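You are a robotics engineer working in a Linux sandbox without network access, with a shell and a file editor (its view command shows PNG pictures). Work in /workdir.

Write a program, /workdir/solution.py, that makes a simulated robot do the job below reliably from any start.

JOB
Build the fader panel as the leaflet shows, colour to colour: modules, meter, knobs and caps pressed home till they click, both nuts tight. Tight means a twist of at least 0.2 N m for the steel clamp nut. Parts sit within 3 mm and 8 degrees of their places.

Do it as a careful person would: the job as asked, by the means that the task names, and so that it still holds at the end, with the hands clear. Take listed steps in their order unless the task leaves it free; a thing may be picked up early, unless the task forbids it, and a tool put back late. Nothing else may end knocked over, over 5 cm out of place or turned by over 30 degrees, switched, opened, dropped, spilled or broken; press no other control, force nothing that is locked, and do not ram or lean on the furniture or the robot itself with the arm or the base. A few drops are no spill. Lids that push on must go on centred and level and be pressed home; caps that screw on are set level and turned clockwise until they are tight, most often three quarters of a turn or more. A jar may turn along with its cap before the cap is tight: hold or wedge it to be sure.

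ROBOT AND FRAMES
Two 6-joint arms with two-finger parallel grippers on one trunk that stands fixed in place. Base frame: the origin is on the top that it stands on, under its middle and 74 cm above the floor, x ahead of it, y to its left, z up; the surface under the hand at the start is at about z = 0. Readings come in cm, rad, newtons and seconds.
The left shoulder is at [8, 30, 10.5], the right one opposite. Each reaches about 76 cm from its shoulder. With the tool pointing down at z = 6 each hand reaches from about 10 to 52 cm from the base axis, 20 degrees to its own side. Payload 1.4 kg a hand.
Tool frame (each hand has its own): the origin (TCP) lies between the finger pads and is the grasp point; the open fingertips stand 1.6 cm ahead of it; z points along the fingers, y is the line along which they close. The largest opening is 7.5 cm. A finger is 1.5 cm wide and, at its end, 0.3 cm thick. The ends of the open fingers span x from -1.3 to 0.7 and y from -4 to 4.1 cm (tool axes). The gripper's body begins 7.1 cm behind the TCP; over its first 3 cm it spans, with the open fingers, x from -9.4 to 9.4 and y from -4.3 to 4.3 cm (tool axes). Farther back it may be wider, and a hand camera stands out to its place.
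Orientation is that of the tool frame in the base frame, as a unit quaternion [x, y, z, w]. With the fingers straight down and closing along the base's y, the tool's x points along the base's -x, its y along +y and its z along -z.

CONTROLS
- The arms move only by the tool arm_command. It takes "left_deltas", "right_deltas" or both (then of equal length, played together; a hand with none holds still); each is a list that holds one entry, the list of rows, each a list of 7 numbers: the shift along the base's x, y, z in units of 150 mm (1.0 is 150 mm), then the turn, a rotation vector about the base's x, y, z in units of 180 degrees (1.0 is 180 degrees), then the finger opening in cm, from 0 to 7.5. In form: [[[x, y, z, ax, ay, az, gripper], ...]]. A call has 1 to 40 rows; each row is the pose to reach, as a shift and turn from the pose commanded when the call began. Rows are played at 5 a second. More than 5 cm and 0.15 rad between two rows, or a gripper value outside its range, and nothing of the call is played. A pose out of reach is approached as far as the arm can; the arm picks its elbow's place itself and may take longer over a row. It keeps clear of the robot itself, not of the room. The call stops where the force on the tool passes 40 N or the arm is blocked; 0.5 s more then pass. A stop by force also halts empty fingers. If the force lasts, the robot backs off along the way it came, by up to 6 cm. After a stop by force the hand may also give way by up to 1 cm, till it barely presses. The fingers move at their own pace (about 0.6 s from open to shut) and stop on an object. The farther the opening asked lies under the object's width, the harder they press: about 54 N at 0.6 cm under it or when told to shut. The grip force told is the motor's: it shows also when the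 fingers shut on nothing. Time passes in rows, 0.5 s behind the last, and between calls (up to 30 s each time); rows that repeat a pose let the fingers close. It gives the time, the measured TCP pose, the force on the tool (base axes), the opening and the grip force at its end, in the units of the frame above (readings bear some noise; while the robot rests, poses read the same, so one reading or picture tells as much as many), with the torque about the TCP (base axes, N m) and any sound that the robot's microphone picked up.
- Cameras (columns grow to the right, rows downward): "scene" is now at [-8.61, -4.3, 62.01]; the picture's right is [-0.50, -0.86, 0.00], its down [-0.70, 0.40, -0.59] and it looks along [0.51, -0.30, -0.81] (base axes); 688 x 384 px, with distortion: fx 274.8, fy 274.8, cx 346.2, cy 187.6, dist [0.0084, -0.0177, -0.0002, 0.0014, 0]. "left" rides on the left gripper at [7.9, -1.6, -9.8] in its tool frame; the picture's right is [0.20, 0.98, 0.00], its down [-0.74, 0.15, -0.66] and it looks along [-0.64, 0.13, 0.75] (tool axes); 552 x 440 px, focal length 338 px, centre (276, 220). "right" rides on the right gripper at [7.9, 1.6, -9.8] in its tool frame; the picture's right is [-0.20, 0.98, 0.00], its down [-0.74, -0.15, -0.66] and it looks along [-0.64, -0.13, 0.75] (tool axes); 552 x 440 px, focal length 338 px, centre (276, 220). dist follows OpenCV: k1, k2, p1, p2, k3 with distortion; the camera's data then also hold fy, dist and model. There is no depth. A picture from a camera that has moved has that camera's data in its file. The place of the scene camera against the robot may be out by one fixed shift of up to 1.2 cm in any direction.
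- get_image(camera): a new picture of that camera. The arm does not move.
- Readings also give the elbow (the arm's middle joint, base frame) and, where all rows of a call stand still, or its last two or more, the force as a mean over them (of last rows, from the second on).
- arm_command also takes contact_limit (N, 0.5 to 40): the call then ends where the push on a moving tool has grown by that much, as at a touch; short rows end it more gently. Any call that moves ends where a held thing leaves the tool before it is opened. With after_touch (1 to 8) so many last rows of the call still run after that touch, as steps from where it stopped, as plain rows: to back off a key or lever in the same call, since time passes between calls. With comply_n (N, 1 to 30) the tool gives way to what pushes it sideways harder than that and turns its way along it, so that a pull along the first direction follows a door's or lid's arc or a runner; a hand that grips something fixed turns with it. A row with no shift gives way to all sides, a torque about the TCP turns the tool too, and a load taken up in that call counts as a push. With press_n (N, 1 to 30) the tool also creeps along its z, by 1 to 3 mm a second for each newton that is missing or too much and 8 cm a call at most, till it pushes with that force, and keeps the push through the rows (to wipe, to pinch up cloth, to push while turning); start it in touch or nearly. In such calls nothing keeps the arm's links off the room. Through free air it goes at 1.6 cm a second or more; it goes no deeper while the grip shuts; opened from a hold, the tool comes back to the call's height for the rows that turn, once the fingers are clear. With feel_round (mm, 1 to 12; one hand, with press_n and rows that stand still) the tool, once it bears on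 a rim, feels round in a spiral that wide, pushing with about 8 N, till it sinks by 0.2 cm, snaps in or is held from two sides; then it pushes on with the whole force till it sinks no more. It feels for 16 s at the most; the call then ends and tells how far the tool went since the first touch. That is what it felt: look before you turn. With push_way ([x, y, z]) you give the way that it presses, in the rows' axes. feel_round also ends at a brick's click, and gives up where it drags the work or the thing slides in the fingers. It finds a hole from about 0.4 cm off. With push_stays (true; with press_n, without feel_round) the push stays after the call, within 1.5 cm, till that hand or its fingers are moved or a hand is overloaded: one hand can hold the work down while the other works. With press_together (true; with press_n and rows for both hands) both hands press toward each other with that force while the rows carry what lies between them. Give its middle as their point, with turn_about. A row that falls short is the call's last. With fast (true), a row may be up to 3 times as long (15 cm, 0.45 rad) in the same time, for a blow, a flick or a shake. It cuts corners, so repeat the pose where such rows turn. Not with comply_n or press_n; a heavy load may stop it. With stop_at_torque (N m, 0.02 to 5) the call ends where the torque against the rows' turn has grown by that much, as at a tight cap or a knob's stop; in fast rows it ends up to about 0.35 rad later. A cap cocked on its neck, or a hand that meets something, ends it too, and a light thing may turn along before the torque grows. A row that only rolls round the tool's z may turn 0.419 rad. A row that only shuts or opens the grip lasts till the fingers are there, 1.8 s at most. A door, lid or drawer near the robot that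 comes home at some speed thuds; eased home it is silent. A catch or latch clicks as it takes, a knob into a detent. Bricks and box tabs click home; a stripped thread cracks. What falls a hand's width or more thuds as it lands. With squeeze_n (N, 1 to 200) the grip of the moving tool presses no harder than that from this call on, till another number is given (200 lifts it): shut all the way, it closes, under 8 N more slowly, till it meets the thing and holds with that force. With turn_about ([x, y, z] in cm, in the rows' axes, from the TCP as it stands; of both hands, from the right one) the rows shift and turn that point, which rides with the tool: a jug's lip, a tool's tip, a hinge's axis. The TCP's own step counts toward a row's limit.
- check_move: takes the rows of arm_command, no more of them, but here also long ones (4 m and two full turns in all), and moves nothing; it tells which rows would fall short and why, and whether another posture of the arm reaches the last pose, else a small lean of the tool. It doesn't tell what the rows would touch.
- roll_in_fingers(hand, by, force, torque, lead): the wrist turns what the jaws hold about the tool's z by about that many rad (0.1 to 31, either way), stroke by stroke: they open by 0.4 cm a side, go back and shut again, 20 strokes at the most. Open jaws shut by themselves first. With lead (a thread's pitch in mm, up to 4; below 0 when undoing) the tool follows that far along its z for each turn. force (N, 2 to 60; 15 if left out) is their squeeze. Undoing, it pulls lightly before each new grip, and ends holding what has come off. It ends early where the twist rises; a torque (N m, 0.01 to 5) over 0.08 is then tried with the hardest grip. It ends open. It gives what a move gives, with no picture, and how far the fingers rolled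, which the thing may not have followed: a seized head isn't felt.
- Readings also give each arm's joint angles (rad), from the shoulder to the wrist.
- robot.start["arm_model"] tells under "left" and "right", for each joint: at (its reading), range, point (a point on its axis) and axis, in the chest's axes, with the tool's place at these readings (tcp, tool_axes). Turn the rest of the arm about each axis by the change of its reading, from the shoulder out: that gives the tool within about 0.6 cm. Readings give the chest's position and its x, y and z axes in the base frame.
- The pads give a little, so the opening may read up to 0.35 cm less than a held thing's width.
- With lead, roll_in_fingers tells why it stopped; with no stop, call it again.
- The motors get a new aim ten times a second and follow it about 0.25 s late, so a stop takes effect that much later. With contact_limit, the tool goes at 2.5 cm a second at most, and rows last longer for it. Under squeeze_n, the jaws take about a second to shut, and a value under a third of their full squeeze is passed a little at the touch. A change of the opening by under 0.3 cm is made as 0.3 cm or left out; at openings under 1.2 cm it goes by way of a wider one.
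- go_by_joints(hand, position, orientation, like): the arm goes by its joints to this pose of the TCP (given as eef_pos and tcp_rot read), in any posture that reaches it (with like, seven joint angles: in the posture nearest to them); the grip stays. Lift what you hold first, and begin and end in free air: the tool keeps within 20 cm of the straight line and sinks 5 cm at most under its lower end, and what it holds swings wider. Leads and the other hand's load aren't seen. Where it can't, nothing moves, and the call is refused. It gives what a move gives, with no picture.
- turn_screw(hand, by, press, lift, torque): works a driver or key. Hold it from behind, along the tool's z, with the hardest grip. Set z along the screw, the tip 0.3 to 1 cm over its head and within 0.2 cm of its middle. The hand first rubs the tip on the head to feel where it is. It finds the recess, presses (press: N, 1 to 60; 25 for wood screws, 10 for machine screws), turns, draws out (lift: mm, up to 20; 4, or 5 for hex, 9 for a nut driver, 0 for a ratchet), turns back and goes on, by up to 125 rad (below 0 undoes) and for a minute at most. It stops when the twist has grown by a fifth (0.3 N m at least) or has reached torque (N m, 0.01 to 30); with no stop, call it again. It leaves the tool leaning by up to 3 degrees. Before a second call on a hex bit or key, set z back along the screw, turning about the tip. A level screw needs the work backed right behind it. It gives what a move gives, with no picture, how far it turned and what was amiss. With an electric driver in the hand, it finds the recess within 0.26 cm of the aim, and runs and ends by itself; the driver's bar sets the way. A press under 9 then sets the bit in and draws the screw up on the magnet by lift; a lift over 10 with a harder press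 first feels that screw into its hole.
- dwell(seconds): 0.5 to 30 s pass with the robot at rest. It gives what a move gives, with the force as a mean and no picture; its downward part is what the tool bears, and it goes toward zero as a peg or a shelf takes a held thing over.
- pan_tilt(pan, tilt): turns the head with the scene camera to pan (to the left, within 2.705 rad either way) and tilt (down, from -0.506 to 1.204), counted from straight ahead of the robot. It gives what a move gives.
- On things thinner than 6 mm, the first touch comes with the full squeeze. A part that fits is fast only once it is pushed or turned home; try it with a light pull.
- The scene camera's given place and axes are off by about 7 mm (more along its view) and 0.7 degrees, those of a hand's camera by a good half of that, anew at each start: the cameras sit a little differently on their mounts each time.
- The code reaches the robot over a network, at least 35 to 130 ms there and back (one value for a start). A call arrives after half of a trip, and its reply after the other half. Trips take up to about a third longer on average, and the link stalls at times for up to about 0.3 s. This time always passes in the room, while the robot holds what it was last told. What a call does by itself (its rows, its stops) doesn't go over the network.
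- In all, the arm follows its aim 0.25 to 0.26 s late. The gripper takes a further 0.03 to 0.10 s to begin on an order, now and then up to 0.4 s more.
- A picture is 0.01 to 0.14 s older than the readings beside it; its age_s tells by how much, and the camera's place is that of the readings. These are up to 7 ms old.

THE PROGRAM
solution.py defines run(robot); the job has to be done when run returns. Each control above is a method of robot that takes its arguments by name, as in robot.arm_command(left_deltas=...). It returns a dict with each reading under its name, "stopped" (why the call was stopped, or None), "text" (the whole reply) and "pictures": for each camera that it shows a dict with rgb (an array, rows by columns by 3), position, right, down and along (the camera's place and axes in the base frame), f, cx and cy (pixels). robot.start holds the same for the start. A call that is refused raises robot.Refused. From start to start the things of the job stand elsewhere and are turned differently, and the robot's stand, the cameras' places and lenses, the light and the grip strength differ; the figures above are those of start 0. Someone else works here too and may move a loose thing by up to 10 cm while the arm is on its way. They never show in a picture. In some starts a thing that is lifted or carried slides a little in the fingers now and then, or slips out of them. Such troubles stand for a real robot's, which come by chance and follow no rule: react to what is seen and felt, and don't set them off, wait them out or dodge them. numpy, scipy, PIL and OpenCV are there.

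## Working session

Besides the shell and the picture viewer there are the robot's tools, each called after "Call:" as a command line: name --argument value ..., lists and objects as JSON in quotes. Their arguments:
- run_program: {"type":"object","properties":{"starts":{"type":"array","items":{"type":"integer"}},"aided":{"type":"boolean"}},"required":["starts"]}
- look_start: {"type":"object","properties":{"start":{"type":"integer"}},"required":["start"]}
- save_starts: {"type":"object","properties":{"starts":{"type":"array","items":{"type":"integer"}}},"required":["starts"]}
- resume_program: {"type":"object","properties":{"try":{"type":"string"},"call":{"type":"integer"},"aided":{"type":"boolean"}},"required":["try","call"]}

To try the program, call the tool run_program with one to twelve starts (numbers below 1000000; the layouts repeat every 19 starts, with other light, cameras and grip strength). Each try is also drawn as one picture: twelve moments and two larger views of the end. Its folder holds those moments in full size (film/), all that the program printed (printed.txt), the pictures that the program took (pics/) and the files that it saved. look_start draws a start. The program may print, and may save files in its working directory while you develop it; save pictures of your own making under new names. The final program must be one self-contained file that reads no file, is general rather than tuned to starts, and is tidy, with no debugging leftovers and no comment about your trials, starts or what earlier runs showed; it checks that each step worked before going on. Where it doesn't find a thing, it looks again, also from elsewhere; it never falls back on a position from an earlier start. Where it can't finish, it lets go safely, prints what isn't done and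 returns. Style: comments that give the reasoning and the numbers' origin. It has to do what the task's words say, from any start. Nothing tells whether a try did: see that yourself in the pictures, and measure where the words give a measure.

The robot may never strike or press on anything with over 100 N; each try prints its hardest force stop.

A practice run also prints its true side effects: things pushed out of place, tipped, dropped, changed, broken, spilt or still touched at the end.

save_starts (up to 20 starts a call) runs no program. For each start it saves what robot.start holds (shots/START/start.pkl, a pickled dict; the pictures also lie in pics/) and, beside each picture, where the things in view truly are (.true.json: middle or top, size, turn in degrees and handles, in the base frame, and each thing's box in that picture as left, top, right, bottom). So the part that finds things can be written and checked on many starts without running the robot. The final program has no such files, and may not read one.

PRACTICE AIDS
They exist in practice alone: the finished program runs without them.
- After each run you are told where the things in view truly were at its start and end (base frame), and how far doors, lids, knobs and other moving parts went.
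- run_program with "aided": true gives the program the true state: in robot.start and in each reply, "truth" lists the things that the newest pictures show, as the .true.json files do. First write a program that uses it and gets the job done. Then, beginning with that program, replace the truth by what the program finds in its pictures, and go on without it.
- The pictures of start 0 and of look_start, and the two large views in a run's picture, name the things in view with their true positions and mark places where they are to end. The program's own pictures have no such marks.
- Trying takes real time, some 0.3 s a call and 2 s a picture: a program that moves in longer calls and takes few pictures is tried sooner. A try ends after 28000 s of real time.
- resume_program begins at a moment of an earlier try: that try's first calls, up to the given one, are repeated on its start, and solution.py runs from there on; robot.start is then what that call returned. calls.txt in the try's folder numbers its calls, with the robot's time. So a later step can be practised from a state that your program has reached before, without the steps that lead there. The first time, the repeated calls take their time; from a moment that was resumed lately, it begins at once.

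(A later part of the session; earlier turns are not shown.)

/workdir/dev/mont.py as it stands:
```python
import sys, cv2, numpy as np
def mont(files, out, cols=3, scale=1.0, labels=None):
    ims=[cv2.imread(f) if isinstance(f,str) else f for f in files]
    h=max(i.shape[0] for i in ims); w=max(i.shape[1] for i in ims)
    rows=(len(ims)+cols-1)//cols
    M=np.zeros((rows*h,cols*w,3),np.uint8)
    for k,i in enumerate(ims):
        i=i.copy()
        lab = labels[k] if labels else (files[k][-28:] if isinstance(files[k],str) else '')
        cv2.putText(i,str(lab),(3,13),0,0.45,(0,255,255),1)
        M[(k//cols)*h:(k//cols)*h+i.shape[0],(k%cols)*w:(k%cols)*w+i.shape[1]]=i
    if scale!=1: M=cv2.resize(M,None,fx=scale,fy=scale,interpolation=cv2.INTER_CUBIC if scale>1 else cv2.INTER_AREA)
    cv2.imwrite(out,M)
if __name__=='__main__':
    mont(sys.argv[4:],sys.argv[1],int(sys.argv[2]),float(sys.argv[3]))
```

Call:
resume_program --try "015_start6" --call 252

```text
start 6: the program ran to its end; ended at 1220 s after 916 calls; force stops 0; side effects: none; picture: runs/028_start6/film.png
truly, at the start (base frame, cm): module clamp bar middle [46.5, -13.5, 2.3], turned -90.0 degrees; red channel module middle [29.5, -36.5, 3.1], turned -90.0 degrees; red fader cap middle [11.4, 4.1, 0.7], turned -107.0 degrees; red square keycap middle [43.5, 3.5, 1.6], turned -90.0 degrees; yellow channel module middle [29.5, -44.5, 3.1], turned -90.0 degrees; yellow gain knob middle [49.2, 22.3, 1.9], turned -147.0 degrees; yellow fader cap middle [42.5, -39.1, 1.7], turned -45.0 degrees; blue channel module middle [29.5, 11.5, 3.1], turned -90.0 degrees; blue gain knob middle [16.8, -50.7, 0.8], turned 92.0 degrees; blue square keycap middle [30.7, 27.5, 0.6], turned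 167.0 degrees; green channel module middle [29.5, 3.5, 3.1], turned -90.0 degrees; green gain knob middle [36.9, 24.5, 0.9], turned 93.0 degrees; green fader cap middle [46.1, -52.5, 1.7], turned 33.0 degrees; green square keycap middle [11.4, 16.3, 0.6], turned 30.0 degrees; needle meter middle [45.7, -30.5, 2.8], turned -90.0 degrees; steel clamp nut middle [37.5, 33.8, 0.7], turned 110.0 degrees
truly, at the end (base frame, cm): module clamp bar middle [38.4, -13.4, 5.2], turned 90.0 degrees; red channel module middle [30.0, -7.2, 4.1], turned -90.0 degrees; red gain knob middle [35.3, -7.2, 5.8], turned -92.0 degrees; red fader cap middle [27.4, -7.2, 5.6], turned -90.0 degrees; red square keycap middle [23.3, -7.2, 5.5], turned 179.0 degrees; yellow channel module middle [30.0, -11.4, 4.1], turned -90.0 degrees; yellow gain knob middle [35.3, -11.4, 5.8], turned 153.0 degrees; yellow fader cap middle [27.4, -11.4, 5.6], turned -89.0 degrees; yellow square keycap middle [23.3, -11.4, 5.5], turned -90.0 degrees; blue channel module middle [30.0, -15.6, 4.1], turned -90.0 degrees; blue gain knob middle [35.3, -15.6, 5.8], turned -128.0 degrees; blue fader cap middle [27.4, -15.6, 5.6], turned -89.0 degrees; blue square keycap middle [23.3, -15.6, 5.5], turned 1.0 degrees; green channel module middle [30.0, -19.8, 4.1], turned -90.0 degrees; green gain knob middle [35.3, -19.8, 5.8], turned -58.0 degrees; green fader cap middle [27.4, -19.8, 5.6], turned 91.0 degrees
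UNDONE []
```

```bash
cd /workdir && grep -E "=====|##|TROUBLE|confirm|press|plan|lay down|!" runs/028_start6/dev.txt | cut -c1-190
```

```text
252 0s ===== None nut cpu 1
252 0s  plan nut [ 47.55 -45.31   1.65] 1 0.25 True ('right', True, 0.1, 0, 4.12)
254 272s  plan nut [ 47.31 -45.     1.64] 0 0.35 True ('right', True, 0.1, 0, 4.12)
271 289s  ## dip nut [ 0.02 -0.01 -0.19] -0.19 [-0.49  1.07  0.05] [-3.3 -3.1  1. ] 0.0
273 290s  ## firm nut [ 0.02 -0.08 -0.97] -0.97 [-0.09  0.36  0.13] [ 2.7  2.6 10. ]
276 292s  ## slid nut [ 0.03 -0.08 -0.06] -0.06 [-0.11  0.14  0.15] [-3.9 -1.   3.3]
280 295s  confirm nut 0.7 78 [-0.04  0.    0.02] [-0.37 -0.47 -0.02]
280 295s ===== screw cpu 3
318 375s ===== None nut cpu 4
321 381s  plan nut [38.41 32.49  0.61] 0 0.36 True ('left', False, 4.0, 0, 4.12)
323 386s  plan nut [38.3  32.45  0.7 ] 0 0.31 True ('left', False, 3.9, 0, 4.12)
331 399s  lay down at [22.44  2.91  1.65] 0 0.4
336 404s  plan nut [22.46  3.11  1.73] 0 0.24 True ('right', True, 0.0, 0, 4.12)
339 414s  plan nut [22.52  3.06  1.76] 0 0.26 True ('right', True, 0.0, 0, 4.12)
351 426s  ## dip nut [-0.09 -0.04 -0.09] -0.09 [0.09 1.57 1.2 ] [-1.8 -1.2  2.8] 0.0
353 427s  ## firm nut [-0.11 -0.07 -0.13] -0.13 [0.75 0.41 1.05] [ 2.1  0.2 14.2]
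365 434s  ## dip nut [-0.03 -0.04 -0.72] -0.72 [0.01 1.64 0.64] [-0.6  0.3 -0.1] -0.13
368 435s  ## slid nut [-0.03 -0.04  0.03] 0.03 [-0.26 -1.22  0.04] [0.  0.2 5.8]
372 438s  confirm nut 0.79 78 [-0.01  0.02 -0.03] [ 0.16 -0.52  0.11]
372 438s ===== screw cpu 12
520 646s ===== red knob cpu 17
520 646s  plan red knob [ 29.51 -53.54   1.91] 0 0.11 True ('right', True, 0.2, 0, 3.2)
522 649s  plan red knob [ 29.38 -53.78   2.02] 0 0.13 True ('right', True, 0.0, 0, 3.2)
542 666s  ## dip knob [-0.02 -0.02 -0.69] -0.69 [-1.88  0.23 -0.32] [-2.6 -2.2  0.5] 0.0
543 667s    ! arm_command None ['heard: snap']
543 667s   press 13 [ 2.3  2.1 15.8]
545 668s  ## home knob right [ 0.01 -0.   -0.  ] -0.0 [-0.43 -0.57 -0.1 ] cam [-0.01 -0.    0.  ] 0.0
549 672s  confirm red knob 0.9 54 [-0.03 -0.05  0.08] [ 0.96 -0.42  0.08]
549 672s ===== yellow knob cpu 19
549 672s  plan yellow knob [50.06 22.12  1.76] 0 0.12 True ('left', True, 1.7, 18, 3.2)
552 679s  plan yellow knob [49.64 21.08  1.66] 0 0.07 True ('left', True, 1.6, 18, 3.2)
571 695s  ## dip knob [ 0.07 -0.19  0.12] 0.12 [ 0.14 -2.14  0.62] [-2.9  2.8  3.1] 0.0
603 717s  ## dip knob [-0.22  0.17  0.02] 0.02 [ 0.44 -2.04 -0.37] [-2.6  3.7  2.4] 0.17
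615 725s  ## dip knob [-0.12  0.24  0.02] 0.02 [ 0.93 -2.2  -0.6 ] [-1.7  1.9  3.8] 0.19
635 737s  ## dip knob [-0.03  0.05 -0.02] -0.02 [ 0.49 -2.3   0.1 ] [ 1.3 -0.1  5.8] 0.22
637 739s  ## firm knob [-0.03  0.04 -0.02] -0.02 [ 1.04 -1.31  0.11] [-3.8  3.6  9.8]
669 760s  ## dip knob [ 0.13 -0.1  -0.41] -0.41 [-0.06 -2.12  0.02] [-0.9 -0.3  1. ] 0.18
670 761s    ! arm_command None ['heard: snap']
670 761s   press 13 [-0.9  1.2 13. ]
672 762s  ## home knob left [ 0.03 -0.04  0.03] 0.03 [ 0.63 -1.4   0.08] cam [-0.01  0.05  0.02] 0.18
676 766s  confirm yellow knob 0.91 56 [-0.02  0.03  0.05] [-0.45 -0.54 -0.04]
676 766s ===== blue knob cpu 29
676 766s  plan blue knob [ 16.78 -52.47   0.79] 90 0.23 False ('right', False, 6.4, 36, 3.2)
679 776s  plan blue knob [ 17.31 -51.92   0.88] 90 0.2 False ('right', False, 6.2, 36, 3.2)
681 780s  plan blue knob [ 17.44 -52.14   0.92] 90 0.21 True ('right', False, 6.3, 36, 3.2)
683 786s  plan blue knob [ 17.22 -51.97   0.83] 90 0.16 True ('right', False, 6.2, 36, 3.2)
690 796s    ! arm_command stopped in row 14 (right hand): the held thing left the tool; the commanded pose is now the measured one ['heard: thud']
690 796s TROUBLE the blue knob has left the fingers
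697 806s  plan blue knob [ -1.41 -74.42   0.87] 90 0.33 False ('right', False, 20.0, 6, 3.2)
699 811s  plan blue knob [ -1.41 -74.42   0.87] 90 0.33 False ('right', False, 19.8, 6, 3.2)
701 814s  plan blue knob [ -1.09 -74.73   1.08] 90 0.45 False ('right', False, 19.8, 6, 3.2)
703 821s  plan blue knob [ -0.63 -74.77   1.04] 90 0.4 True ('right', False, 19.9, 6, 3.26)
705 825s  plan blue knob [ -0.57 -74.83   0.9 ] 90 0.37 True ('right', False, 19.8, 6, 3.26)
714 838s  lay down at [ 10.43 -64.68   0.79] 90 16.3
719 842s  plan blue knob [ 10.29 -64.55   0.97] 90 0.23 False ('right', False, 6.7, 36, 3.2)
721 848s  plan blue knob [ 10.6  -64.55   1.22] 90 0.24 True ('right', False, 6.6, 36, 3.2)
729 861s  lay down at [ 10.41 -62.18   0.97] 18 2.6
734 866s  plan blue knob [ 10.67 -61.9    0.81] 0 0.15 True ('right', True, 0.1, 0, 3.2)
736 869s  plan blue knob [ 10.69 -61.83   1.11] 0 0.16 True ('right', True, 0.0, 0, 3.2)
757 888s  ## dip knob [-0.25 -0.16 -0.02] -0.02 [-0.12  1.3   0.34] [-3.2 -1.6  2.2] -0.0
769 896s  ## dip knob [-0.08 -0.07 -0.04] -0.04 [0.31 0.34 0.06] [-2.3 -1.3  4. ] -0.02
771 897s  ## firm knob [-0.09 -0.07 -0.03] -0.03 [0.35 0.36 0.06] [-1.6  0.  13.8]
779 902s  ## dip knob [-0.03  0.03 -0.65] -0.65 [ 0.42 -0.01 -0.11] [-2.  -0.7  0. ] -0.05
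780 903s    ! arm_command None ['heard: snap']
780 903s   press 13 [-1.8 -0.2 14.5]
782 904s  ## home knob right [ 0.02  0.04 -0.02] -0.02 [ 0.32 -0.03 -0.07] cam [0.03 0.   0.03] -0.05
786 907s  confirm blue knob 0.89 54 [-0.04  0.03  0.11] [ 0.25 -0.71  0.03]
786 907s ===== green knob cpu 49
786 907s  plan green knob [37.74 23.26  0.79] 0 0.14 True ('left', False, 6.0, 0, 2.3)
789 916s  plan green knob [37.74 23.26  0.79] 0 0.14 True ('left', False, 5.8, 0, 2.3)
791 921s  plan green knob [37.35 23.55  0.86] 0 0.1 True ('left', False, 5.0, 0, 2.7)
800 936s  lay down at [22.44  2.91  1.79] 2 0.4
805 941s  plan green knob [22.16  2.72  1.9 ] 0 0.12 True ('right', True, 0.0, 0, 3.2)
808 949s  plan green knob [22.16  2.72  1.9 ] 0 0.12 True ('right', True, 0.0, 0, 3.2)
810 951s  plan green knob [22.17  2.68  1.91] 0 0.07 True ('right', True, 0.0, 0, 3.2)
831 968s  ## dip knob [-0.04  0.01 -0.7 ] -0.7 [-0.92  3.11 -0.82] [-1.8 -0.5  1. ] -0.04
832 969s    ! arm_command None ['heard: snap']
832 969s   press 13 [ 2.   1.3 16.3]
834 970s  ## home knob right [-0.   -0.01 -0.01] -0.01 [-0.54  0.56 -0.45] cam [-0.01  0.    0.01] -0.04
838 974s  confirm green knob 0.89 54 [-0.01  0.01  0.04] [-0.67 -0.24 -0.01]
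838 974s ===== red fader cap cpu 59
839 974s  plan red fader cap [11.81  3.04  0.63] 0 0.03 True ('right', True, 0.6, 0, 4.0)
842 979s  plan red fader cap [11.95  3.16  0.65] 0 0.02 True ('right', True, 0.3, 0, 4.0)
861 994s  ## dip fader cap [-0.    0.   -0.16] -0.16 [ 0.2   0.41 -0.2 ] [-1.9 -0.2  3.1] 0.0
862 995s    ! arm_command None ['heard: snap']
863 995s  ## firm fader cap [-0.01  0.08 -0.79] -0.78 [ 0.16  0.76 -0.27] [ 1.7  2.1 12.6]
865 996s  ## home fader cap right [-0.02  0.07 -0.04] -0.03 [ 0.58  0.54 -0.39] cam [0.03 0.03 0.07] 0.0
869 999s  confirm red fader cap 0.94 65 [-0.02  0.05 -0.04] [0.44 0.34 0.19]
869 999s ===== yellow fader cap cpu 60
869 999s  plan yellow fader cap [ 43.49 -39.91   1.82] 0 0.09 True ('right', True, 0.2, 0, 3.0)
871 1003s  plan yellow fader cap [ 43.41 -39.96   1.68] 0 0.02 True ('right', True, 0.0, 0, 3.0)
886 1016s  ## dip fader cap [-0.03 -0.04 -0.63] -0.61 [-1.74  1.13  0.19] [-1.  -0.2  3.4] -0.04
887 1017s    ! arm_command None ['heard: snap']
887 1017s   press 13 [ 0.2  1.4 16.8]
889 1018s  ## home fader cap right [ 0.01 -0.04 -0.02] -0.01 [-0.6  -0.86  0.21] cam [-0.04 -0.01  0.03] -0.04
893 1021s  confirm yellow fader cap 0.97 55 [-0.  0.  0.] [ 0.04 -0.34  0.61]
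893 1021s ===== blue fader cap cpu 61
893 1021s  plan blue fader cap [ 34.19 -52.91   1.63] 0 0.13 True ('right', True, 0.1, 0, 3.0)
895 1025s  plan blue fader cap [ 34.19 -52.91   1.63] 0 0.13 True ('right', True, 0.0, 0, 3.0)
897 1027s  plan blue fader cap [ 34.16 -52.96   1.58] 0 0.08 True ('right', True, 0.0, 0, 3.0)
908 1038s  ## dip fader cap [-0.   -0.03 -0.53] -0.51 [-1.4   0.95  0.45] [-0.8 -0.8  4. ] -0.05
909 1039s    ! arm_command None ['heard: snap']
909 1039s   press 13 [ 1.3 -0.1 16.3]
911 1040s  ## home fader cap right [ 0.02 -0.04 -0.07] -0.06 [-0.6  -0.46  0.34] cam [-0.03 -0.02  0.07] -0.05
915 1043s  confirm blue fader cap 0.95 55 [ 0.   -0.02 -0.01] [ 0.23 -0.39  0.25]
915 1043s ===== green fader cap cpu 63
915 1043s  plan green fader cap [ 47.32 -53.53   1.63] 0 0.13 True ('right', True, 0.3, 6, 3.0)
917 1048s  plan green fader cap [ 47.32 -53.53   1.63] 0 0.13 True ('right', True, 0.2, 6, 3.0)
919 1051s  plan green fader cap [ 47.12 -53.52   1.59] 0 0.12 True ('right', True, 0.2, 6, 3.0)
932 1063s  ## dip fader cap [-0.04 -0.01 -0.59] -0.56 [-1.51  1.92  0.86] [-2.4 -0.1  2. ] -0.06
933 1064s    ! arm_command None ['heard: snap']
933 1064s   press 13 [ 0.4  0.2 15.8]
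935 1065s  ## home fader cap right [-0.02 -0.    0.01] 0.02 [-0.78  0.54  0.8 ] cam [-0.   -0.01 -0.02] -0.06
939 1068s  confirm green fader cap 0.9 55 [-0.   -0.01 -0.  ] [-0.02 -0.29  0.37]
939 1068s ===== red keycap cpu 64
939 1068s  plan red keycap [43.97  2.61  1.52] 0 0.09 True ('left', True, 0.5, 6, 3.5)
942 1074s  plan red keycap [44.16  2.61  1.71] 1 0.06 True ('left', True, 0.4, 6, 3.5)
957 1089s  ## dip keycap [-0.01  0.14 -0.38] -0.34 [ 3.47 -1.52 -0.91] [-1.4  2.5  4.9] 0.0
958 1090s    ! arm_command None ['heard: snap']
958 1090s   press 13 [ 0.6 -2.2 16.7]
960 1090s  ## home keycap left [-0.    0.14  0.1 ] 0.12 [ 1.95 -1.71 -0.65] cam [ 0.02 -0.02 -0.17] 0.0
964 1094s  confirm red keycap 0.95 65 [0.   0.07 0.09] [-1.43  0.03 -0.44]
964 1094s ===== yellow keycap cpu 66
964 1094s  plan yellow keycap [ 39.57 -55.08   1.66] 0 0.04 True ('right', True, 0.1, 0, 3.5)
967 1100s  plan yellow keycap [ 39.59 -55.22   1.69] 0 0.04 True ('right', True, 0.0, 0, 3.5)
982 1115s  ## dip keycap [-0.01 -0.01 -0.43] -0.4 [-2.52  0.85  0.48] [-2.2 -3.1  2.1] 0.0
983 1116s    ! arm_command None ['heard: snap']
983 1116s   press 13 [ 0.4  1.6 18.6]
985 1116s  ## home keycap right [ 0.01  0.   -0.01] -0.01 [-0.66 -0.48  0.33] cam [0.   0.   0.02] 0.0
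989 1120s  confirm yellow keycap 0.97 65 [-0.01  0.02  0.06] [ 0.02 -0.49  0.4 ]
989 1120s ===== blue keycap cpu 67
989 1120s  plan blue keycap [31.11 26.54  0.61] 1 0.09 True ('left', True, 1.1, 6, 3.5)
992 1126s  plan blue keycap [31.07 26.56  0.65] 0 0.04 True ('left', True, 1.0, 6, 3.5)
1008 1142s  ## dip keycap [ 0.02 -0.01 -0.17] -0.16 [ 0.4  -0.34  0.53] [0.4 0.  1.5] 0.1
1009 1144s    ! arm_command None ['heard: snap']
1010 1144s  ## firm keycap [-0.03 -0.05 -0.64] -0.63 [ 0.38 -0.4   0.45] [ 1.9 -4.  13.6]
1012 1145s  ## home keycap left [-0.03 -0.05 -0.08] -0.08 [ 0.22 -0.33  0.44] cam [ 0.04 -0.01  0.09] 0.1
1016 1148s  confirm blue keycap 0.93 60 [ 0.05 -0.03  0.09] [0.47 1.01 0.54]
1016 1148s ===== green keycap cpu 68
1053 1148s  plan green keycap [11.76 15.28  0.52] 0 0.07 True ('left', True, 4.5, 24, 3.5)
1076 1155s  plan green keycap [11.87 15.14  0.69] 1 0.07 True ('left', True, 3.6, 18, 3.5)
1116 1164s  plan green keycap [11.79 15.08  0.67] 0 0.06 True ('left', False, 4.1, 0, 3.5)
1125 1176s  lay down at [12.42  5.33  0.54] 1 0.3
1130 1180s  plan green keycap [12.35  5.28  0.6 ] 0 0.03 True ('right', True, 0.2, 0, 3.5)
1133 1189s  plan green keycap [12.39  5.09  0.61] 0 0.03 True ('right', True, 0.1, 0, 3.5)
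1160 1213s  ## dip keycap [-0.03 -0.01 -0.43] -0.4 [-1.31  2.52 -0.46] [-1.6 -1.6  4.7] -0.01
1161 1214s    ! arm_command None ['heard: snap']
1161 1214s   press 13 [ 0.9  0.4 20.4]
1163 1214s  ## home keycap right [-0.   -0.02  0.01] 0.02 [-0.17  0.15 -0.53] cam [-0.02  0.01 -0.01] -0.01
1167 1218s  confirm green keycap 0.93 65 [-0.02 -0.03  0.05] [ 0.26 -0.13 -0.53]
```

View /workdir/runs/028_start6/film.png

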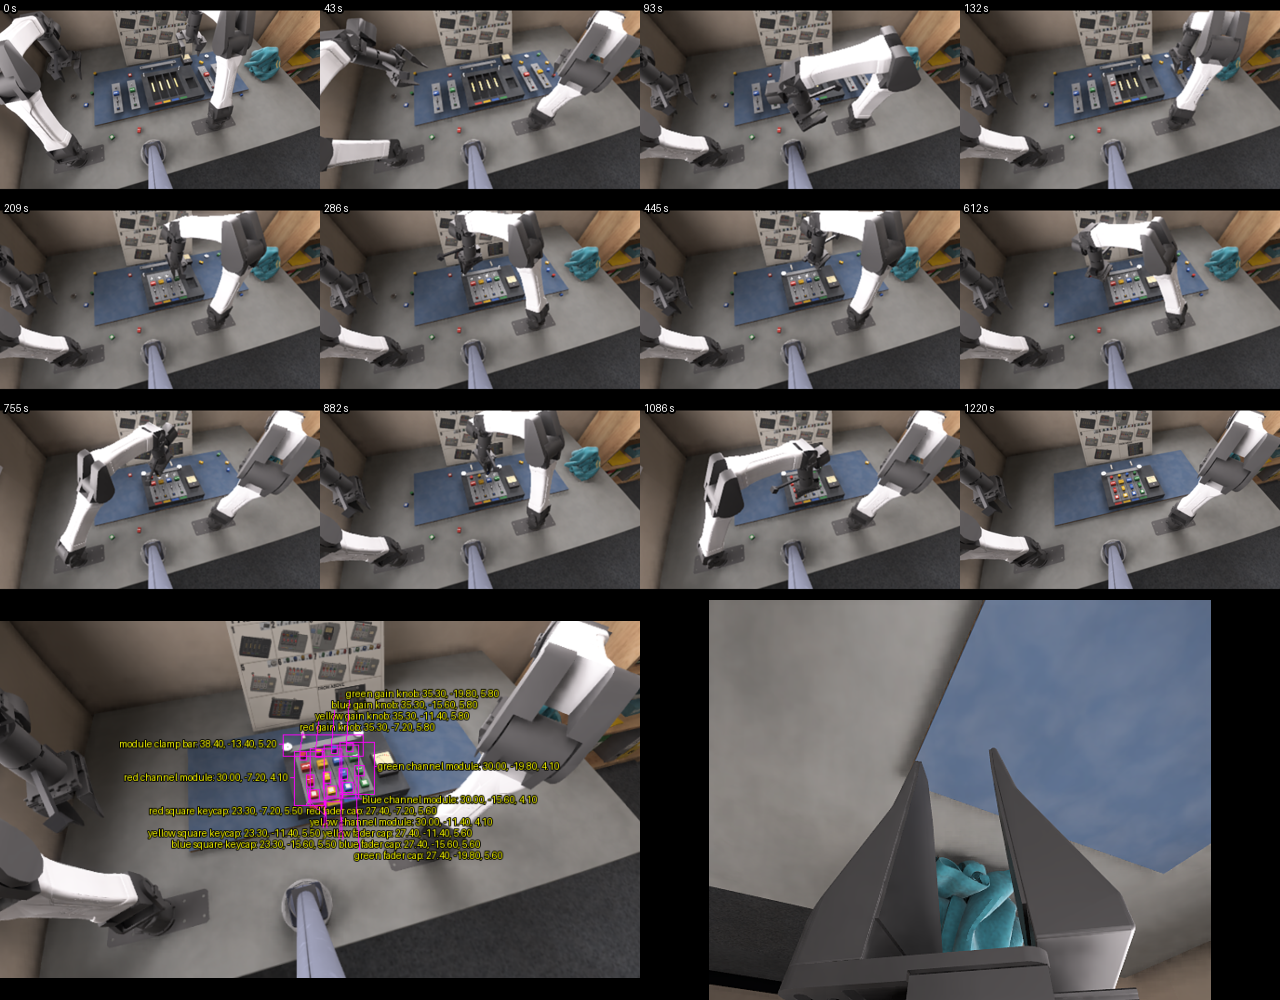

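```bash
cd /workdir && python dev/v.py 028_start6 1167,1016,549,676 0 1.4 2; ls start0/pics; cp runs/028_start6/dev.txt /tmp/d28.txt; sed -n '/683 786s/,/697 806s/p' runs/028_start6/dev.txt | cut -c1-220
```

```text
000_left.json
000_left.png
000_right.json
000_right.png
000_scene.json
000_scene.png
683 786s    look right free 0.0 0
683 786s  plan blue knob [ 17.22 -51.97   0.83] 90 0.16 True ('right', False, 6.2, 36, 3.2)
686 789s  at pick [-0.04  0.09 -0.05] [-0.3  1.1  0.5]
687 790s  gripped 1.47 1.6
689 792s    look right free 0.0 0 load 0.84 [0.11 0.   1.2 ] [ 0.12 -0.17 -0.16]
690 796s    ! arm_command stopped in row 14 (right hand): the held thing left the tool; the commanded pose is now the measured one ['heard: thud']
690 796s TROUBLE the blue knob has left the fingers
690 796s  inspect [ -1.78 -61.63   1.  ]
693 800s    look right free 0.0 0
693 800s  inspect [ -1.78 -75.33   1.5 ]
695 803s    look right free 0.0 0
695 803s  inspect [ -1.66 -75.24   1.5 ]
697 806s    look right free 0.0 0
```

View /workdir/view/a.png

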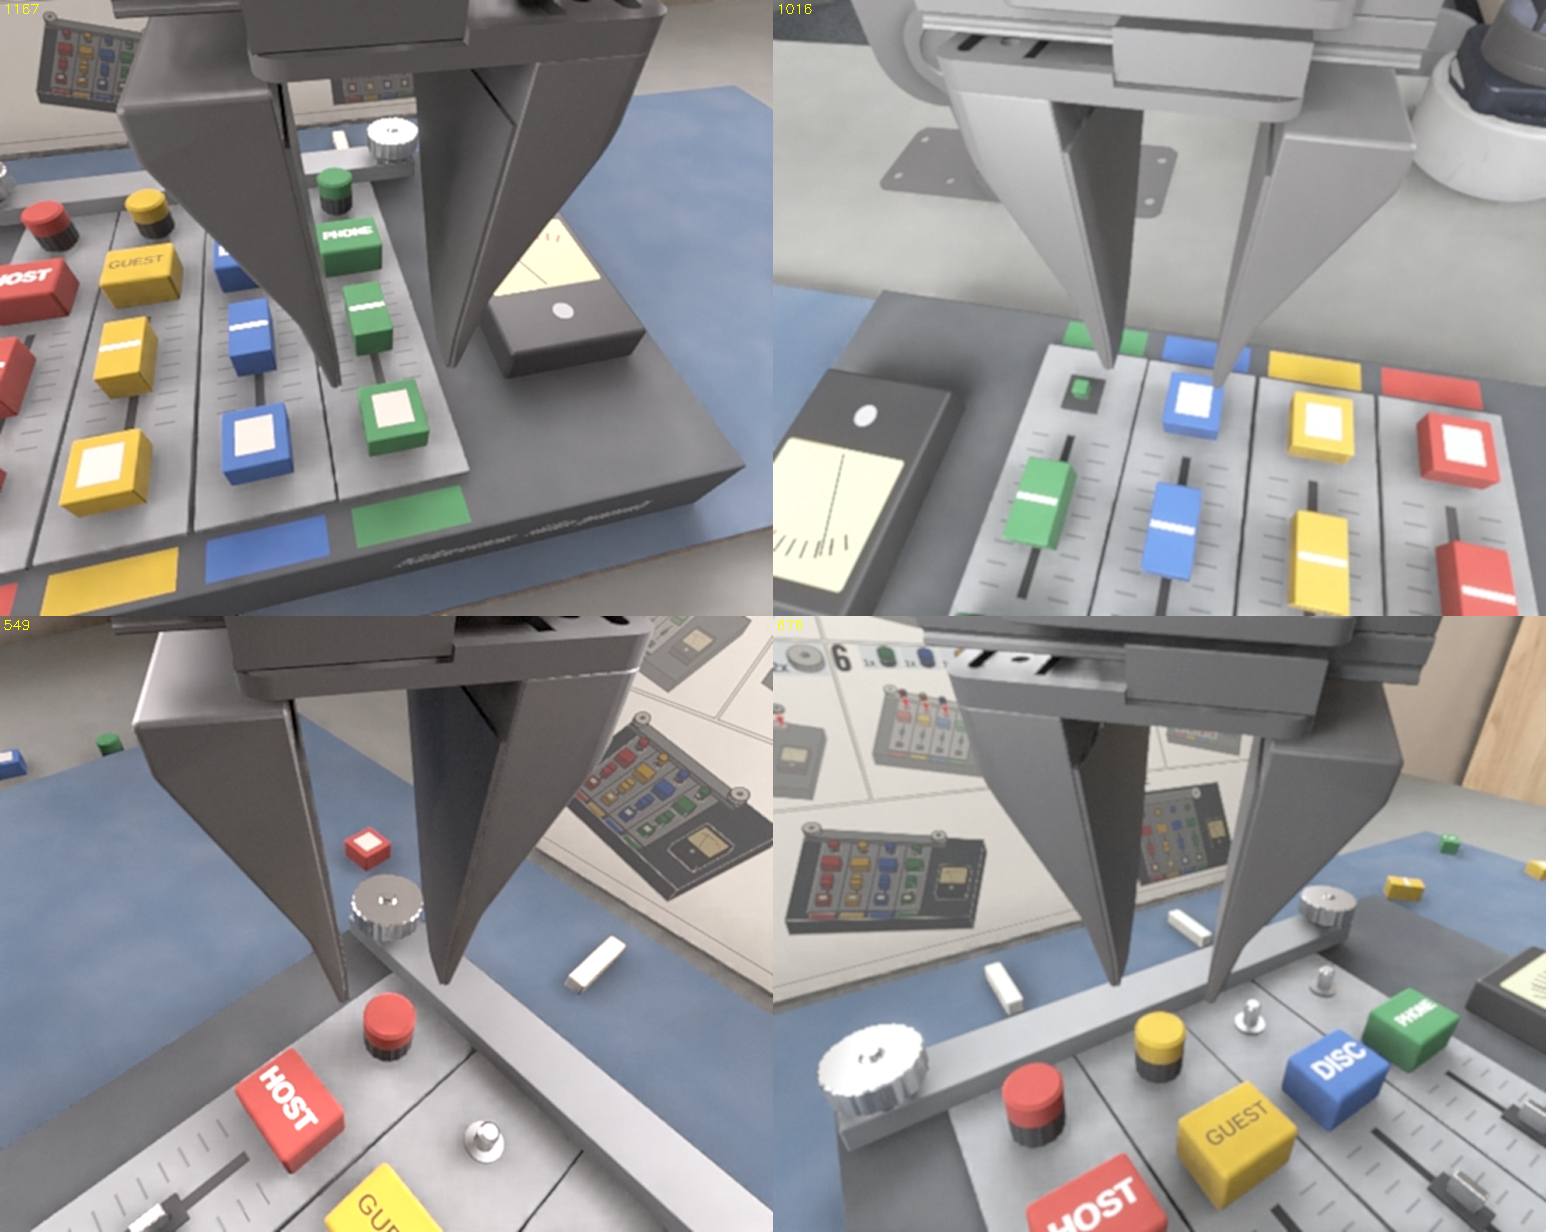

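```bash
cd /workdir && sed -n '/^552 /,/^672 /p' runs/028_start6/dev.txt | cut -c1-200; sed -n '/^745 /,/^782 /p' runs/028_start6/dev.txt | cut -c1-200
```

```text
552 679s    look left free 0.0 0
552 679s  plan yellow knob [49.64 21.08  1.66] 0 0.07 True ('left', True, 1.6, 18, 3.2)
556 683s  at pick [-0.04 -0.04  0.08] [-0.1  0.4 -0.7]
557 684s  gripped 1.45 1.6
559 685s    look left free 0.0 0 load 0.87 [-0.29 -0.01  1.38] [ 0.07  1.29 -0.  ]
561 689s    look left 0.64 789 6.3 [-0.14  0.21 -0.02] [ 0.28  0.17 -0.28] load 0.76 [-0.18 -0.03  1.18] [ 0.05 -1.05  0.01]
561 689s   aim 14.7 0.14 [-0.86  0.21] [ 0.22 -0.09 -1.15]
565 692s    look left 0.6 745 4.2 [ 0.2  -0.03  0.22] [-0.32 -0.38  0.11] load 0.81 [-0.16 -0.    1.19] [-0.04 -0.72  0.01]
565 692s   aim 6.6 0.13 [ 0.38 -0.13] [ 0.38 -2.96  0.6 ]
569 694s    look left 0.62 771 2.5 [0.11 0.08 0.09] [-0.09 -0.15  0.08] load 0.81 [-0.15 -0.01  1.17] [-0.03 -0.8   0.01]
569 694s   aim 1.1 0.38 [-0.05  0.04] [ 0.1  -2.23  0.57]
571 695s    look left 0.59 759 0.4 [-0.05  0.02  0.1 ] [ 0.   -0.16 -0.01] load 0.84 [-0.14 -0.01  1.14] [-0.01 -0.21  0.01]
571 695s  ## dip knob [ 0.07 -0.19  0.12] 0.12 [ 0.14 -2.14  0.62] [-2.9  2.8  3.1] 0.0
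573 696s    look left 0.61 764 3.6 [ 0.18 -0.02  0.02] [-0.05 -0.21  0.14] load 0.85 [-0.23 -0.    1.27] [-0.05 -0.03  0.02]
573 696s   aim 4.2 0.08 [ 0.13 -0.21] [ 0.41 -1.95  0.57]
577 699s    look left 0.63 786 3.6 [-0.07  0.05  0.09] [-0.07  0.07 -0.13] load 0.84 [-0.28  0.02  1.32] [-0.04 -0.44  0.01]
577 699s   aim 2.1 0.62 [-0.1  -0.07] [ 0.13 -1.58 -0.35]
581 702s    look left 0.61 779 3.2 [ 0.08 -0.08  0.17] [-0.33 -0.18 -0.03] load 0.85 [-0.27  0.01  1.29] [-0.07 -0.31  0.03]
581 702s   aim 2.7 0.15 [-0.07  0.14] [ 0.52 -1.74  0.14]
585 705s    look left 0.59 775 2.2 [ 0.05 -0.06  0.08] [-0.16 -0.18  0.02] load 0.84 [-0.28  0.01  1.28] [-0.07 -0.58  0.03]
585 705s   aim 2.5 0.02 [-0.1   0.12] [ 0.25 -1.94  0.56]
589 708s    look left 0.62 780 3.1 [-0.04 -0.11  0.07] [-0.22 -0.08 -0.22] load 0.86 [-0.27  0.01  1.27] [-0.13 -0.56  0.05]
589 708s   aim 2.8 0.49 [-0.   -0.17] [-0.16 -1.86 -0.13]
593 710s    look left 0.62 773 4.2 [-0.1   0.13 -0.2 ] [ 0.35  0.28 -0.08] load 0.85 [-0.27 -0.    1.26] [-0.08 -0.6   0.03]
593 710s   aim 2.5 0.25 [0.02 0.15] [ 0.76 -1.98 -0.13]
597 713s    look left 0.62 767 2.8 [0.11 0.1  0.08] [-0.03 -0.07  0.08] load 0.74 [-0.26  0.    1.26] [-0.21 -0.63  0.07]
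597 713s   aim 4.2 0.75 [ 0.24 -0.08] [ 0.51 -2.33  0.28]
601 716s    look left 0.61 771 1.5 [0.03 0.05 0.04] [ 0.01 -0.02 -0.  ] load 0.79 [-0.3   0.01  1.29] [-0.04 -1.01  0.02]
601 716s   aim 4.5 0.02 [-0.22  0.16] [ 0.38 -1.71 -0.38]
603 717s    look left 0.6 771 0.8 [0.02 0.03 0.23] [ 0.   -0.43  0.01] load 0.78 [-0.29  0.01  1.29] [ 0.02 -1.14 -0.  ]
603 717s  ## dip knob [-0.22  0.17  0.02] 0.02 [ 0.44 -2.04 -0.37] [-2.6  3.7  2.4] 0.17
605 718s    look left 0.6 772 1.3 [-0.03  0.01 -0.05] [ 0.06  0.07 -0.08] load 0.78 [-0.31  0.01  1.31] [-0.03 -1.04  0.02]
605 718s   aim 4.3 0.0 [-0.21  0.15] [ 0.31 -1.7  -0.38]
609 721s    look left 0.63 786 2.6 [-0.07 -0.03  0.11] [-0.17  0.01 -0.07] load 0.86 [-0.29  0.    1.31] [-0.07 -0.36  0.03]
609 721s   aim 1.4 0.5 [-0.08  0.02] [ 0.47 -1.26  0.67]
613 723s    look left 0.63 783 3.2 [ 0.04 -0.04  0.15] [-0.23 -0.14 -0.13] load 0.85 [-0.31  0.02  1.32] [-0.14 -0.92  0.04]
613 723s   aim 1.3 0.54 [0.07 0.03] [ 0.33 -2.06 -0.6 ]
615 725s    look left 0.58 768 0.8 [-0.01 -0.01  0.2 ] [ 0.11 -0.57 -0.09] load 0.84 [-0.29  0.    1.29] [-0.06 -0.84  0.03]
615 725s  ## dip knob [-0.12  0.24  0.02] 0.02 [ 0.93 -2.2  -0.6 ] [-1.7  1.9  3.8] 0.19
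617 726s    look left 0.63 779 3.4 [ 0.05  0.13 -0.15] [0.22 0.13 0.02] load 0.82 [-0.3   0.02  1.31] [-0.21 -0.89  0.06]
617 726s   aim 2.0 0.69 [ 0.11 -0.04] [ 0.36 -2.16 -0.59]
621 728s    look left 0.63 774 3.1 [ 0.    0.13 -0.11] [0.21 0.16 0.16] load 0.84 [-0.31  0.01  1.32] [-0.1  -0.78  0.04]
621 728s   aim 2.4 0.35 [ 0.03 -0.14] [ 0.15 -1.69  0.71]
625 731s    look left 0.62 777 1.7 [ 0.05  0.07 -0.01] [0.04 0.02 0.02] load 0.85 [-0.32  0.02  1.33] [-0.13 -0.99  0.04]
625 731s   aim 1.3 0.52 [ 0.06 -0.05] [ 0.39 -1.86 -0.04]
629 734s    look left 0.63 778 2.7 [0.05 0.03 0.02] [-0.1   0.04  0.21] load 0.84 [-0.33  0.02  1.34] [-0.16 -1.27  0.04]
629 734s   aim 2.6 0.58 [ 0.07 -0.14] [-0.03 -1.99  0.54]
633 736s    look left 0.62 778 2.2 [ 0.07 -0.02  0.06] [-0.18 -0.09 -0.01] load 0.85 [-0.3   0.02  1.3 ] [-0.05 -0.74  0.02]
633 736s   aim 1.6 0.34 [-0.06  0.08] [ 0.58 -1.48  0.09]
635 737s    look left 0.59 767 0.9 [ 0.04 -0.03  0.2 ] [-0.05 -0.69  0.01] load 0.8 [-0.33  0.02  1.33] [-0.02 -1.21  0.01]
635 737s  ## dip knob [-0.03  0.05 -0.02] -0.02 [ 0.49 -2.3   0.1 ] [ 1.3 -0.1  5.8] 0.22
637 739s    look left 0.59 755 1.4 [ 0.01 -0.11  0.4 ] [-0.34 -0.72  0.03] load 0.8 [-0.33  0.02  1.33] [-0.04 -1.26  0.02]
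637 739s  ## firm knob [-0.03  0.04 -0.02] -0.02 [ 1.04 -1.31  0.11] [-3.8  3.6  9.8]
639 740s    look left 0.6 771 3.6 [ 0.07  0.08 -0.2 ] [0.22 0.12 0.04] load 0.8 [-0.3   0.01  1.29] [-0.04 -1.    0.02]
639 740s   aim 4.2 0.11 [-0.06  0.24] [ 0.69 -1.53  0.35]
643 742s    look left 0.61 772 1.5 [0.06 0.01 0.04] [-0.11 -0.04  0.07] load 0.78 [-0.3   0.01  1.27] [-0.01 -1.46  0.01]
643 742s   aim 6.0 -0.01 [-0.25  0.26] [ 0.03 -1.6   0.17]
647 745s    look left 0.61 775 2.5 [-0.02 -0.09  0.09] [-0.23 -0.05  0.01] load 0.78 [-0.32  0.02  1.3 ] [ 0.03 -1.73 -0.01]
647 745s   aim 5.0 0.0 [-0.23  0.19] [-0.41 -1.56  0.1 ]
651 748s    look left 0.62 773 2.7 [-0.05 -0.07 -0.06] [-0.1   0.08 -0.11] load 0.83 [-0.28  0.01  1.24] [-0.08 -1.24  0.03]
651 748s   aim 2.8 0.25 [-0.14  0.09] [ 0.01 -1.53 -0.82]
655 751s    look left 0.6 756 1.6 [-0.   -0.05  0.02] [-0.13 -0.03 -0.03] load 0.81 [-0.32  0.02  1.28] [-0.13 -1.68  0.03]
655 751s   aim 1.0 -0.05 [0.04 0.04] [-0.61 -2.19  1.64]
659 754s    look left 0.61 771 1.8 [-0.02 -0.04  0.04] [-0.14 -0.   -0.06] load 0.82 [-0.32  0.01  1.27] [-0.09 -1.7   0.02]
659 754s   aim 1.9 -0.02 [-0.07  0.09] [-0.76 -2.18 -0.08]
663 756s    look left 0.62 773 1.8 [-0.01 -0.04 -0.01] [-0.11  0.03  0.02] load 0.82 [-0.31  0.01  1.27] [-0.09 -1.7   0.03]
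663 756s   aim 1.8 0.03 [-0.07  0.08] [-0.79 -2.18  0.  ]
667 759s    look left 0.62 771 1.8 [-0.02 -0.01  0.06] [-0.13  0.    0.04] load 0.82 [-0.31  0.02  1.27] [-0.15 -1.49  0.04]
667 759s   aim 2.5 0.63 [ 0.1  -0.12] [-0.79 -2.22  0.04]
669 760s    look left 0.57 747 0.6 [-0.06  0.    0.1 ] [ 0.17 -0.42  0.03] load 0.75 [-0.33  0.01  1.27] [-0.02 -1.29  0.01]
669 760s  ## dip knob [ 0.13 -0.1  -0.41] -0.41 [-0.06 -2.12  0.02] [-0.9 -0.3  1. ] 0.18
670 761s    ! arm_command None ['heard: snap']
670 761s   press 13 [-0.9  1.2 13. ]
672 762s    look left 0.56 727 1.0 [-0.01 -0.11  0.19] [-0.05 -0.78  0.04] load 0.8 [-0.25 -0.    1.17] [-0.01 -0.87  0.01]
```

```bash
cd /workdir && python dev/v.py 028_start6 683,689,559,561,709,724 110 2 3; grep -n "load" runs/028_start6/dev.txt | sed -n '/70[0-9] 8/,/73[0-9] 8/p' | cut -c1-200 | head; cat dev/t_moves.py
```

```text
import pickle,sys,numpy as np,cv2
rows=[]
for run in sys.argv[1:]:
    f=open(f'/workdir/runs/{run}/moves.pkl','rb')
    while True:
        try: m=pickle.load(f)
        except EOFError: break
        if not m['known'] or len(m['aims'])>1 or not m['free']: continue
        for j in range(6):
            e=m['aims'][-1][j]-m['q0'][j]; mid=m['leads'][:,j].mean()
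            if abs(e-mid)>.003: rows.append((j,e*1e3,(e-m['leads'][int(e>mid),j])*1e3,(m['q1']-m['q0'])[j]*1e3,m['hand']=='left'))
rows=np.array(rows); im=np.full((800,1500,3),255,np.uint8)
for j in range(6):
    ox,oy=250+500*(j%3),200+400*(j//3)
    for k in range(-40,41,10):
        cv2.line(im,(ox+6*k,oy-180),(ox+6*k,oy+180),(0,0,0) if k==0 else (220,220,220)); 
        if abs(k)<=30: cv2.line(im,(ox-240,oy-6*k),(ox+240,oy-6*k),(0,0,0) if k==0 else (220,220,220))
    for _,e,w,d,l in rows[rows[:,0]==j]:
        if abs(e)<41 and abs(d)<31: cv2.circle(im,(int(ox+6*e),int(oy-6*d)),3,(0,0,255) if l else (255,0,0),-1)
    r=rows[(rows[:,0]==j)&(np.abs(rows[:,2])<15)]
    print(j,len(r),'want',np.abs(r[:,2]).mean().round(1),'short by',((r[:,2]-r[:,3])*np.sign(r[:,2])).mean().round(1),'rms',np.sqrt(((r[:,2]-r[:,3])**2).mean()).round(1))
cv2.imwrite('/workdir/view/a.png',im)Traceback (most recent call last):
  File "/workdir/dev/v.py", line 27, in <module>
    l=L.get(n); p=picture(run,n,l); im=p.rgb[...,::-1]; im=np.clip((im/max(120,np.percentile(im,99)))**.7*255,0,255).astype(np.uint8)
                  ~~~~~~~^^^^^^^^^
  File "/workdir/dev/v.py", line 19, in picture
    f=files(run)[n]; d=json.load(open(f[:-4]+'.json')); d['rgb']=cv2.imread(f)[...,::-1]
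      ~~~~~~~~~~^^^
KeyError: 709
```

```bash
cd /workdir && sed -n '/^705 /,/^734 /p' runs/028_start6/dev.txt | cut -c1-200; sed -n '/^372 /,/^520 /p' runs/028_start6/dev.txt | grep -v look | cut -c1-120 | awk 'NR%2==0'
```

```text
705 825s    look right free 0.0 0
705 825s  plan blue knob [ -0.57 -74.83   0.9 ] 90 0.37 True ('right', False, 19.8, 6, 3.26)
709 830s  at pick [-0.06 -0.27  0.33] [-0.5 -3.7  5.8]
710 831s  gripped 1.63 1.66
712 833s    look right free 0.0 0 load 0.88 [ 0.52 -0.08  0.78] [-0.41  0.35 -0.37]
714 838s    look right free 0.0 0 load 0.94 [ 0.56 -0.07  0.73] [-0.46  0.56 -0.4 ]
714 838s  lay down at [ 10.43 -64.68   0.79] 90 16.3
719 842s    look right free 0.0 0
719 842s  plan blue knob [ 10.29 -64.55   0.97] 90 0.23 False ('right', False, 6.7, 36, 3.2)
721 848s    look right free 0.0 0
721 848s  plan blue knob [ 10.6  -64.55   1.22] 90 0.24 True ('right', False, 6.6, 36, 3.2)
724 852s  at pick [-0.03 -0.02  0.06] [-0.2 -1.2 -0.9]
725 853s  gripped 1.45 1.6
727 854s    look right free 0.0 0 load 0.61 [-0.09 -0.01  1.35] [ 0.   -0.08  0.01]
729 861s    look right free 0.0 0 load 0.8 [-0.08 -0.01  1.34] [0.03 0.75 0.05]
729 861s  lay down at [ 10.41 -62.18   0.97] 18 2.6
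734 866s    look right free 0.0 0
372 438s  ring right 32 0
375 446s   nut 0.82 0.59 0.6 [-0.05 -0.03  0.59]
380 459s   nut 0.78 0.53 0.53 [-0.01 -0.25  0.86]
385 468s   nut 0.78 0.47 0.47 [-0.05 -0.33  0.76]
390 477s   nut 0.74 0.4 0.4 [ 0.05 -0.2   1.03]
395 486s   nut 0.71 0.34 0.34 [ 0.04 -0.26  1.16]
400 496s   nut 0.7 0.27 0.27 [ 0.02 -0.36  1.09]
405 505s   nut 0.76 0.21 0.21 [ 0.03 -0.35  1.14]
408 508s   turn 1.5 [-0.02, 0.05, 0.07] [-2.1 -2.7 -0.5] 2.32
410 511s   turn 7.5 [-0.03, 0.37, 0.09] [-1.2 -0.9  0. ] 2.32
412 514s   turn 15.5 [-0.1, -0.19, 0.03] [-4.9 -0.1 -0.3] 2.32
414 516s   turn 23.5 [0.08, -0.23, 0.08] [1.7 0.9 0.8] 2.32
418 521s   nut 0.81 0.15 0.15 [ 0.04 -0.06  1.37]
421 524s   turn 1.5 [-0.08, 0.12, 0.05] [-2.7 -1.3  0.4] 2.46
423 527s   turn 7.5 [0.04, 0.29, 0.06] [-2.  -1.1  0.2] 2.46
425 530s   turn 15.5 [-0.2, 0.03, 0.04] [-2.5 -0.8 -0.1] 2.46
427 533s   turn 23.5 [-0.15, 0.1, 0.08] [3.  0.8 1.2] 2.46
431 538s   nut 0.73 0.09 0.1 [ 0.04 -0.18  1.32]
434 541s   turn 1.5 [-0.12, 0.13, 0.05] [-1.9 -1.5  0.8] 2.32
436 543s   turn 7.5 [0.01, 0.31, 0.08] [-2.  -1.2  0.6] 2.3
438 546s   turn 15.5 [-0.15, -0.18, 0.04] [-4.5 -0.3  0.3] 2.3
440 549s   turn 23.5 [0.19, -0.26, 0.1] [1.6 0.3 0. ] 2.32
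444 554s   nut 0.75 0.04 0.04 [ 0.04 -0.1   1.46]
447 557s   turn 1.5 [-0.02, 0.09, 0.06] [-1.7 -2.9  0.2] 2.46
449 560s   turn 7.5 [-0.06, 0.17, 0.05] [-3.  -1.8  1.1] 2.46
451 562s   turn 15.5 [-0.09, -0.04, 0.06] [-2.8 -1.1  0.3] 2.46
453 565s   turn 23.5 [0.17, -0.23, 0.08] [ 2.  -0.7  0. ] 2.46
455 567s   turn 28.5 [0.04, 0.37, 0.23] [ 3.9 -0.2  0.8] 2.46
457 569s   turn 30.5 [0.01, -0.18, 0.3] [ 1.4 -1.9  0.9] 2.46
465 583s   turn 0.5 [0.2, -0.15, 0.07] [-3.6 -4.  -2.2] 2.32
467 584s   turn 3.5 [-0.16, 0.2, 0.07] [-3.  -2.8 -1.1] 2.32
469 587s   turn 11.5 [0.01, 0.07, 0.06] [-4.  -4.1 -1.4] 2.32
471 590s   turn 19.5 [0.1, -0.13, 0.11] [3.6 3.1 2.4] 2.32
473 593s   turn 27.5 [0.27, -0.22, 0.09] [2.1 2.3 1.8] 2.32
478 598s   turn 0.5 [0.07, -0.1, 0.09] [-2.5 -5.2  0.7] 2.46
480 600s   turn 3.5 [-0.04, -0.05, 0.09] [-2.4 -2.5  0.6] 2.46
482 603s   turn 11.5 [-0.08, 0.06, 0.11] [-3.6 -2.9 -0.2] 2.46
484 606s   turn 19.5 [0.24, -0.09, 0.05] [4.4 3.  1.1] 2.46
486 609s   turn 27.5 [0.33, -0.38, 0.09] [1.5 1.5 0.5] 2.46
491 614s   turn 0.5 [0.1, -0.11, 0.11] [-2.2 -3.6 -0.6] 2.35
493 616s   turn 3.5 [-0.03, 0.14, 0.11] [-2.6 -3.5  0.5] 2.32
495 619s   turn 11.5 [-0.02, 0.18, 0.14] [-3.3 -3.5 -0.1] 2.3
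497 621s   turn 16.5 [0.25, 0.0, 0.21] [-4.4 -3.8 -2.5] 2.3
499 623s   turn 18.5 [0.33, -0.03, 0.23] [3.1 2.6 1.7] 2.3
501 624s   turn 20.5 [0.04, 0.16, 0.3] [3.9 3.1 1.3] 2.3
503 626s   turn 22.0 [0.1, 0.17, 0.33] [4.4 3.3 2. ] 2.3
505 628s   turn 23.0 [0.22, -0.1, 0.43] [3.4 2.2 1.7] 2.3
507 629s   turn 24.0 [-0.06, 0.01, 0.46] [3.8 2.2 1.5] 2.3
509 631s   turn 25.0 [-0.19, 0.08, 0.51] [3.7 3.4 1.6] 2.32
517 642s   turn 0.5 [0.13, -0.21, 0.49] [-3.  -3.5 -3.3] 2.46
```

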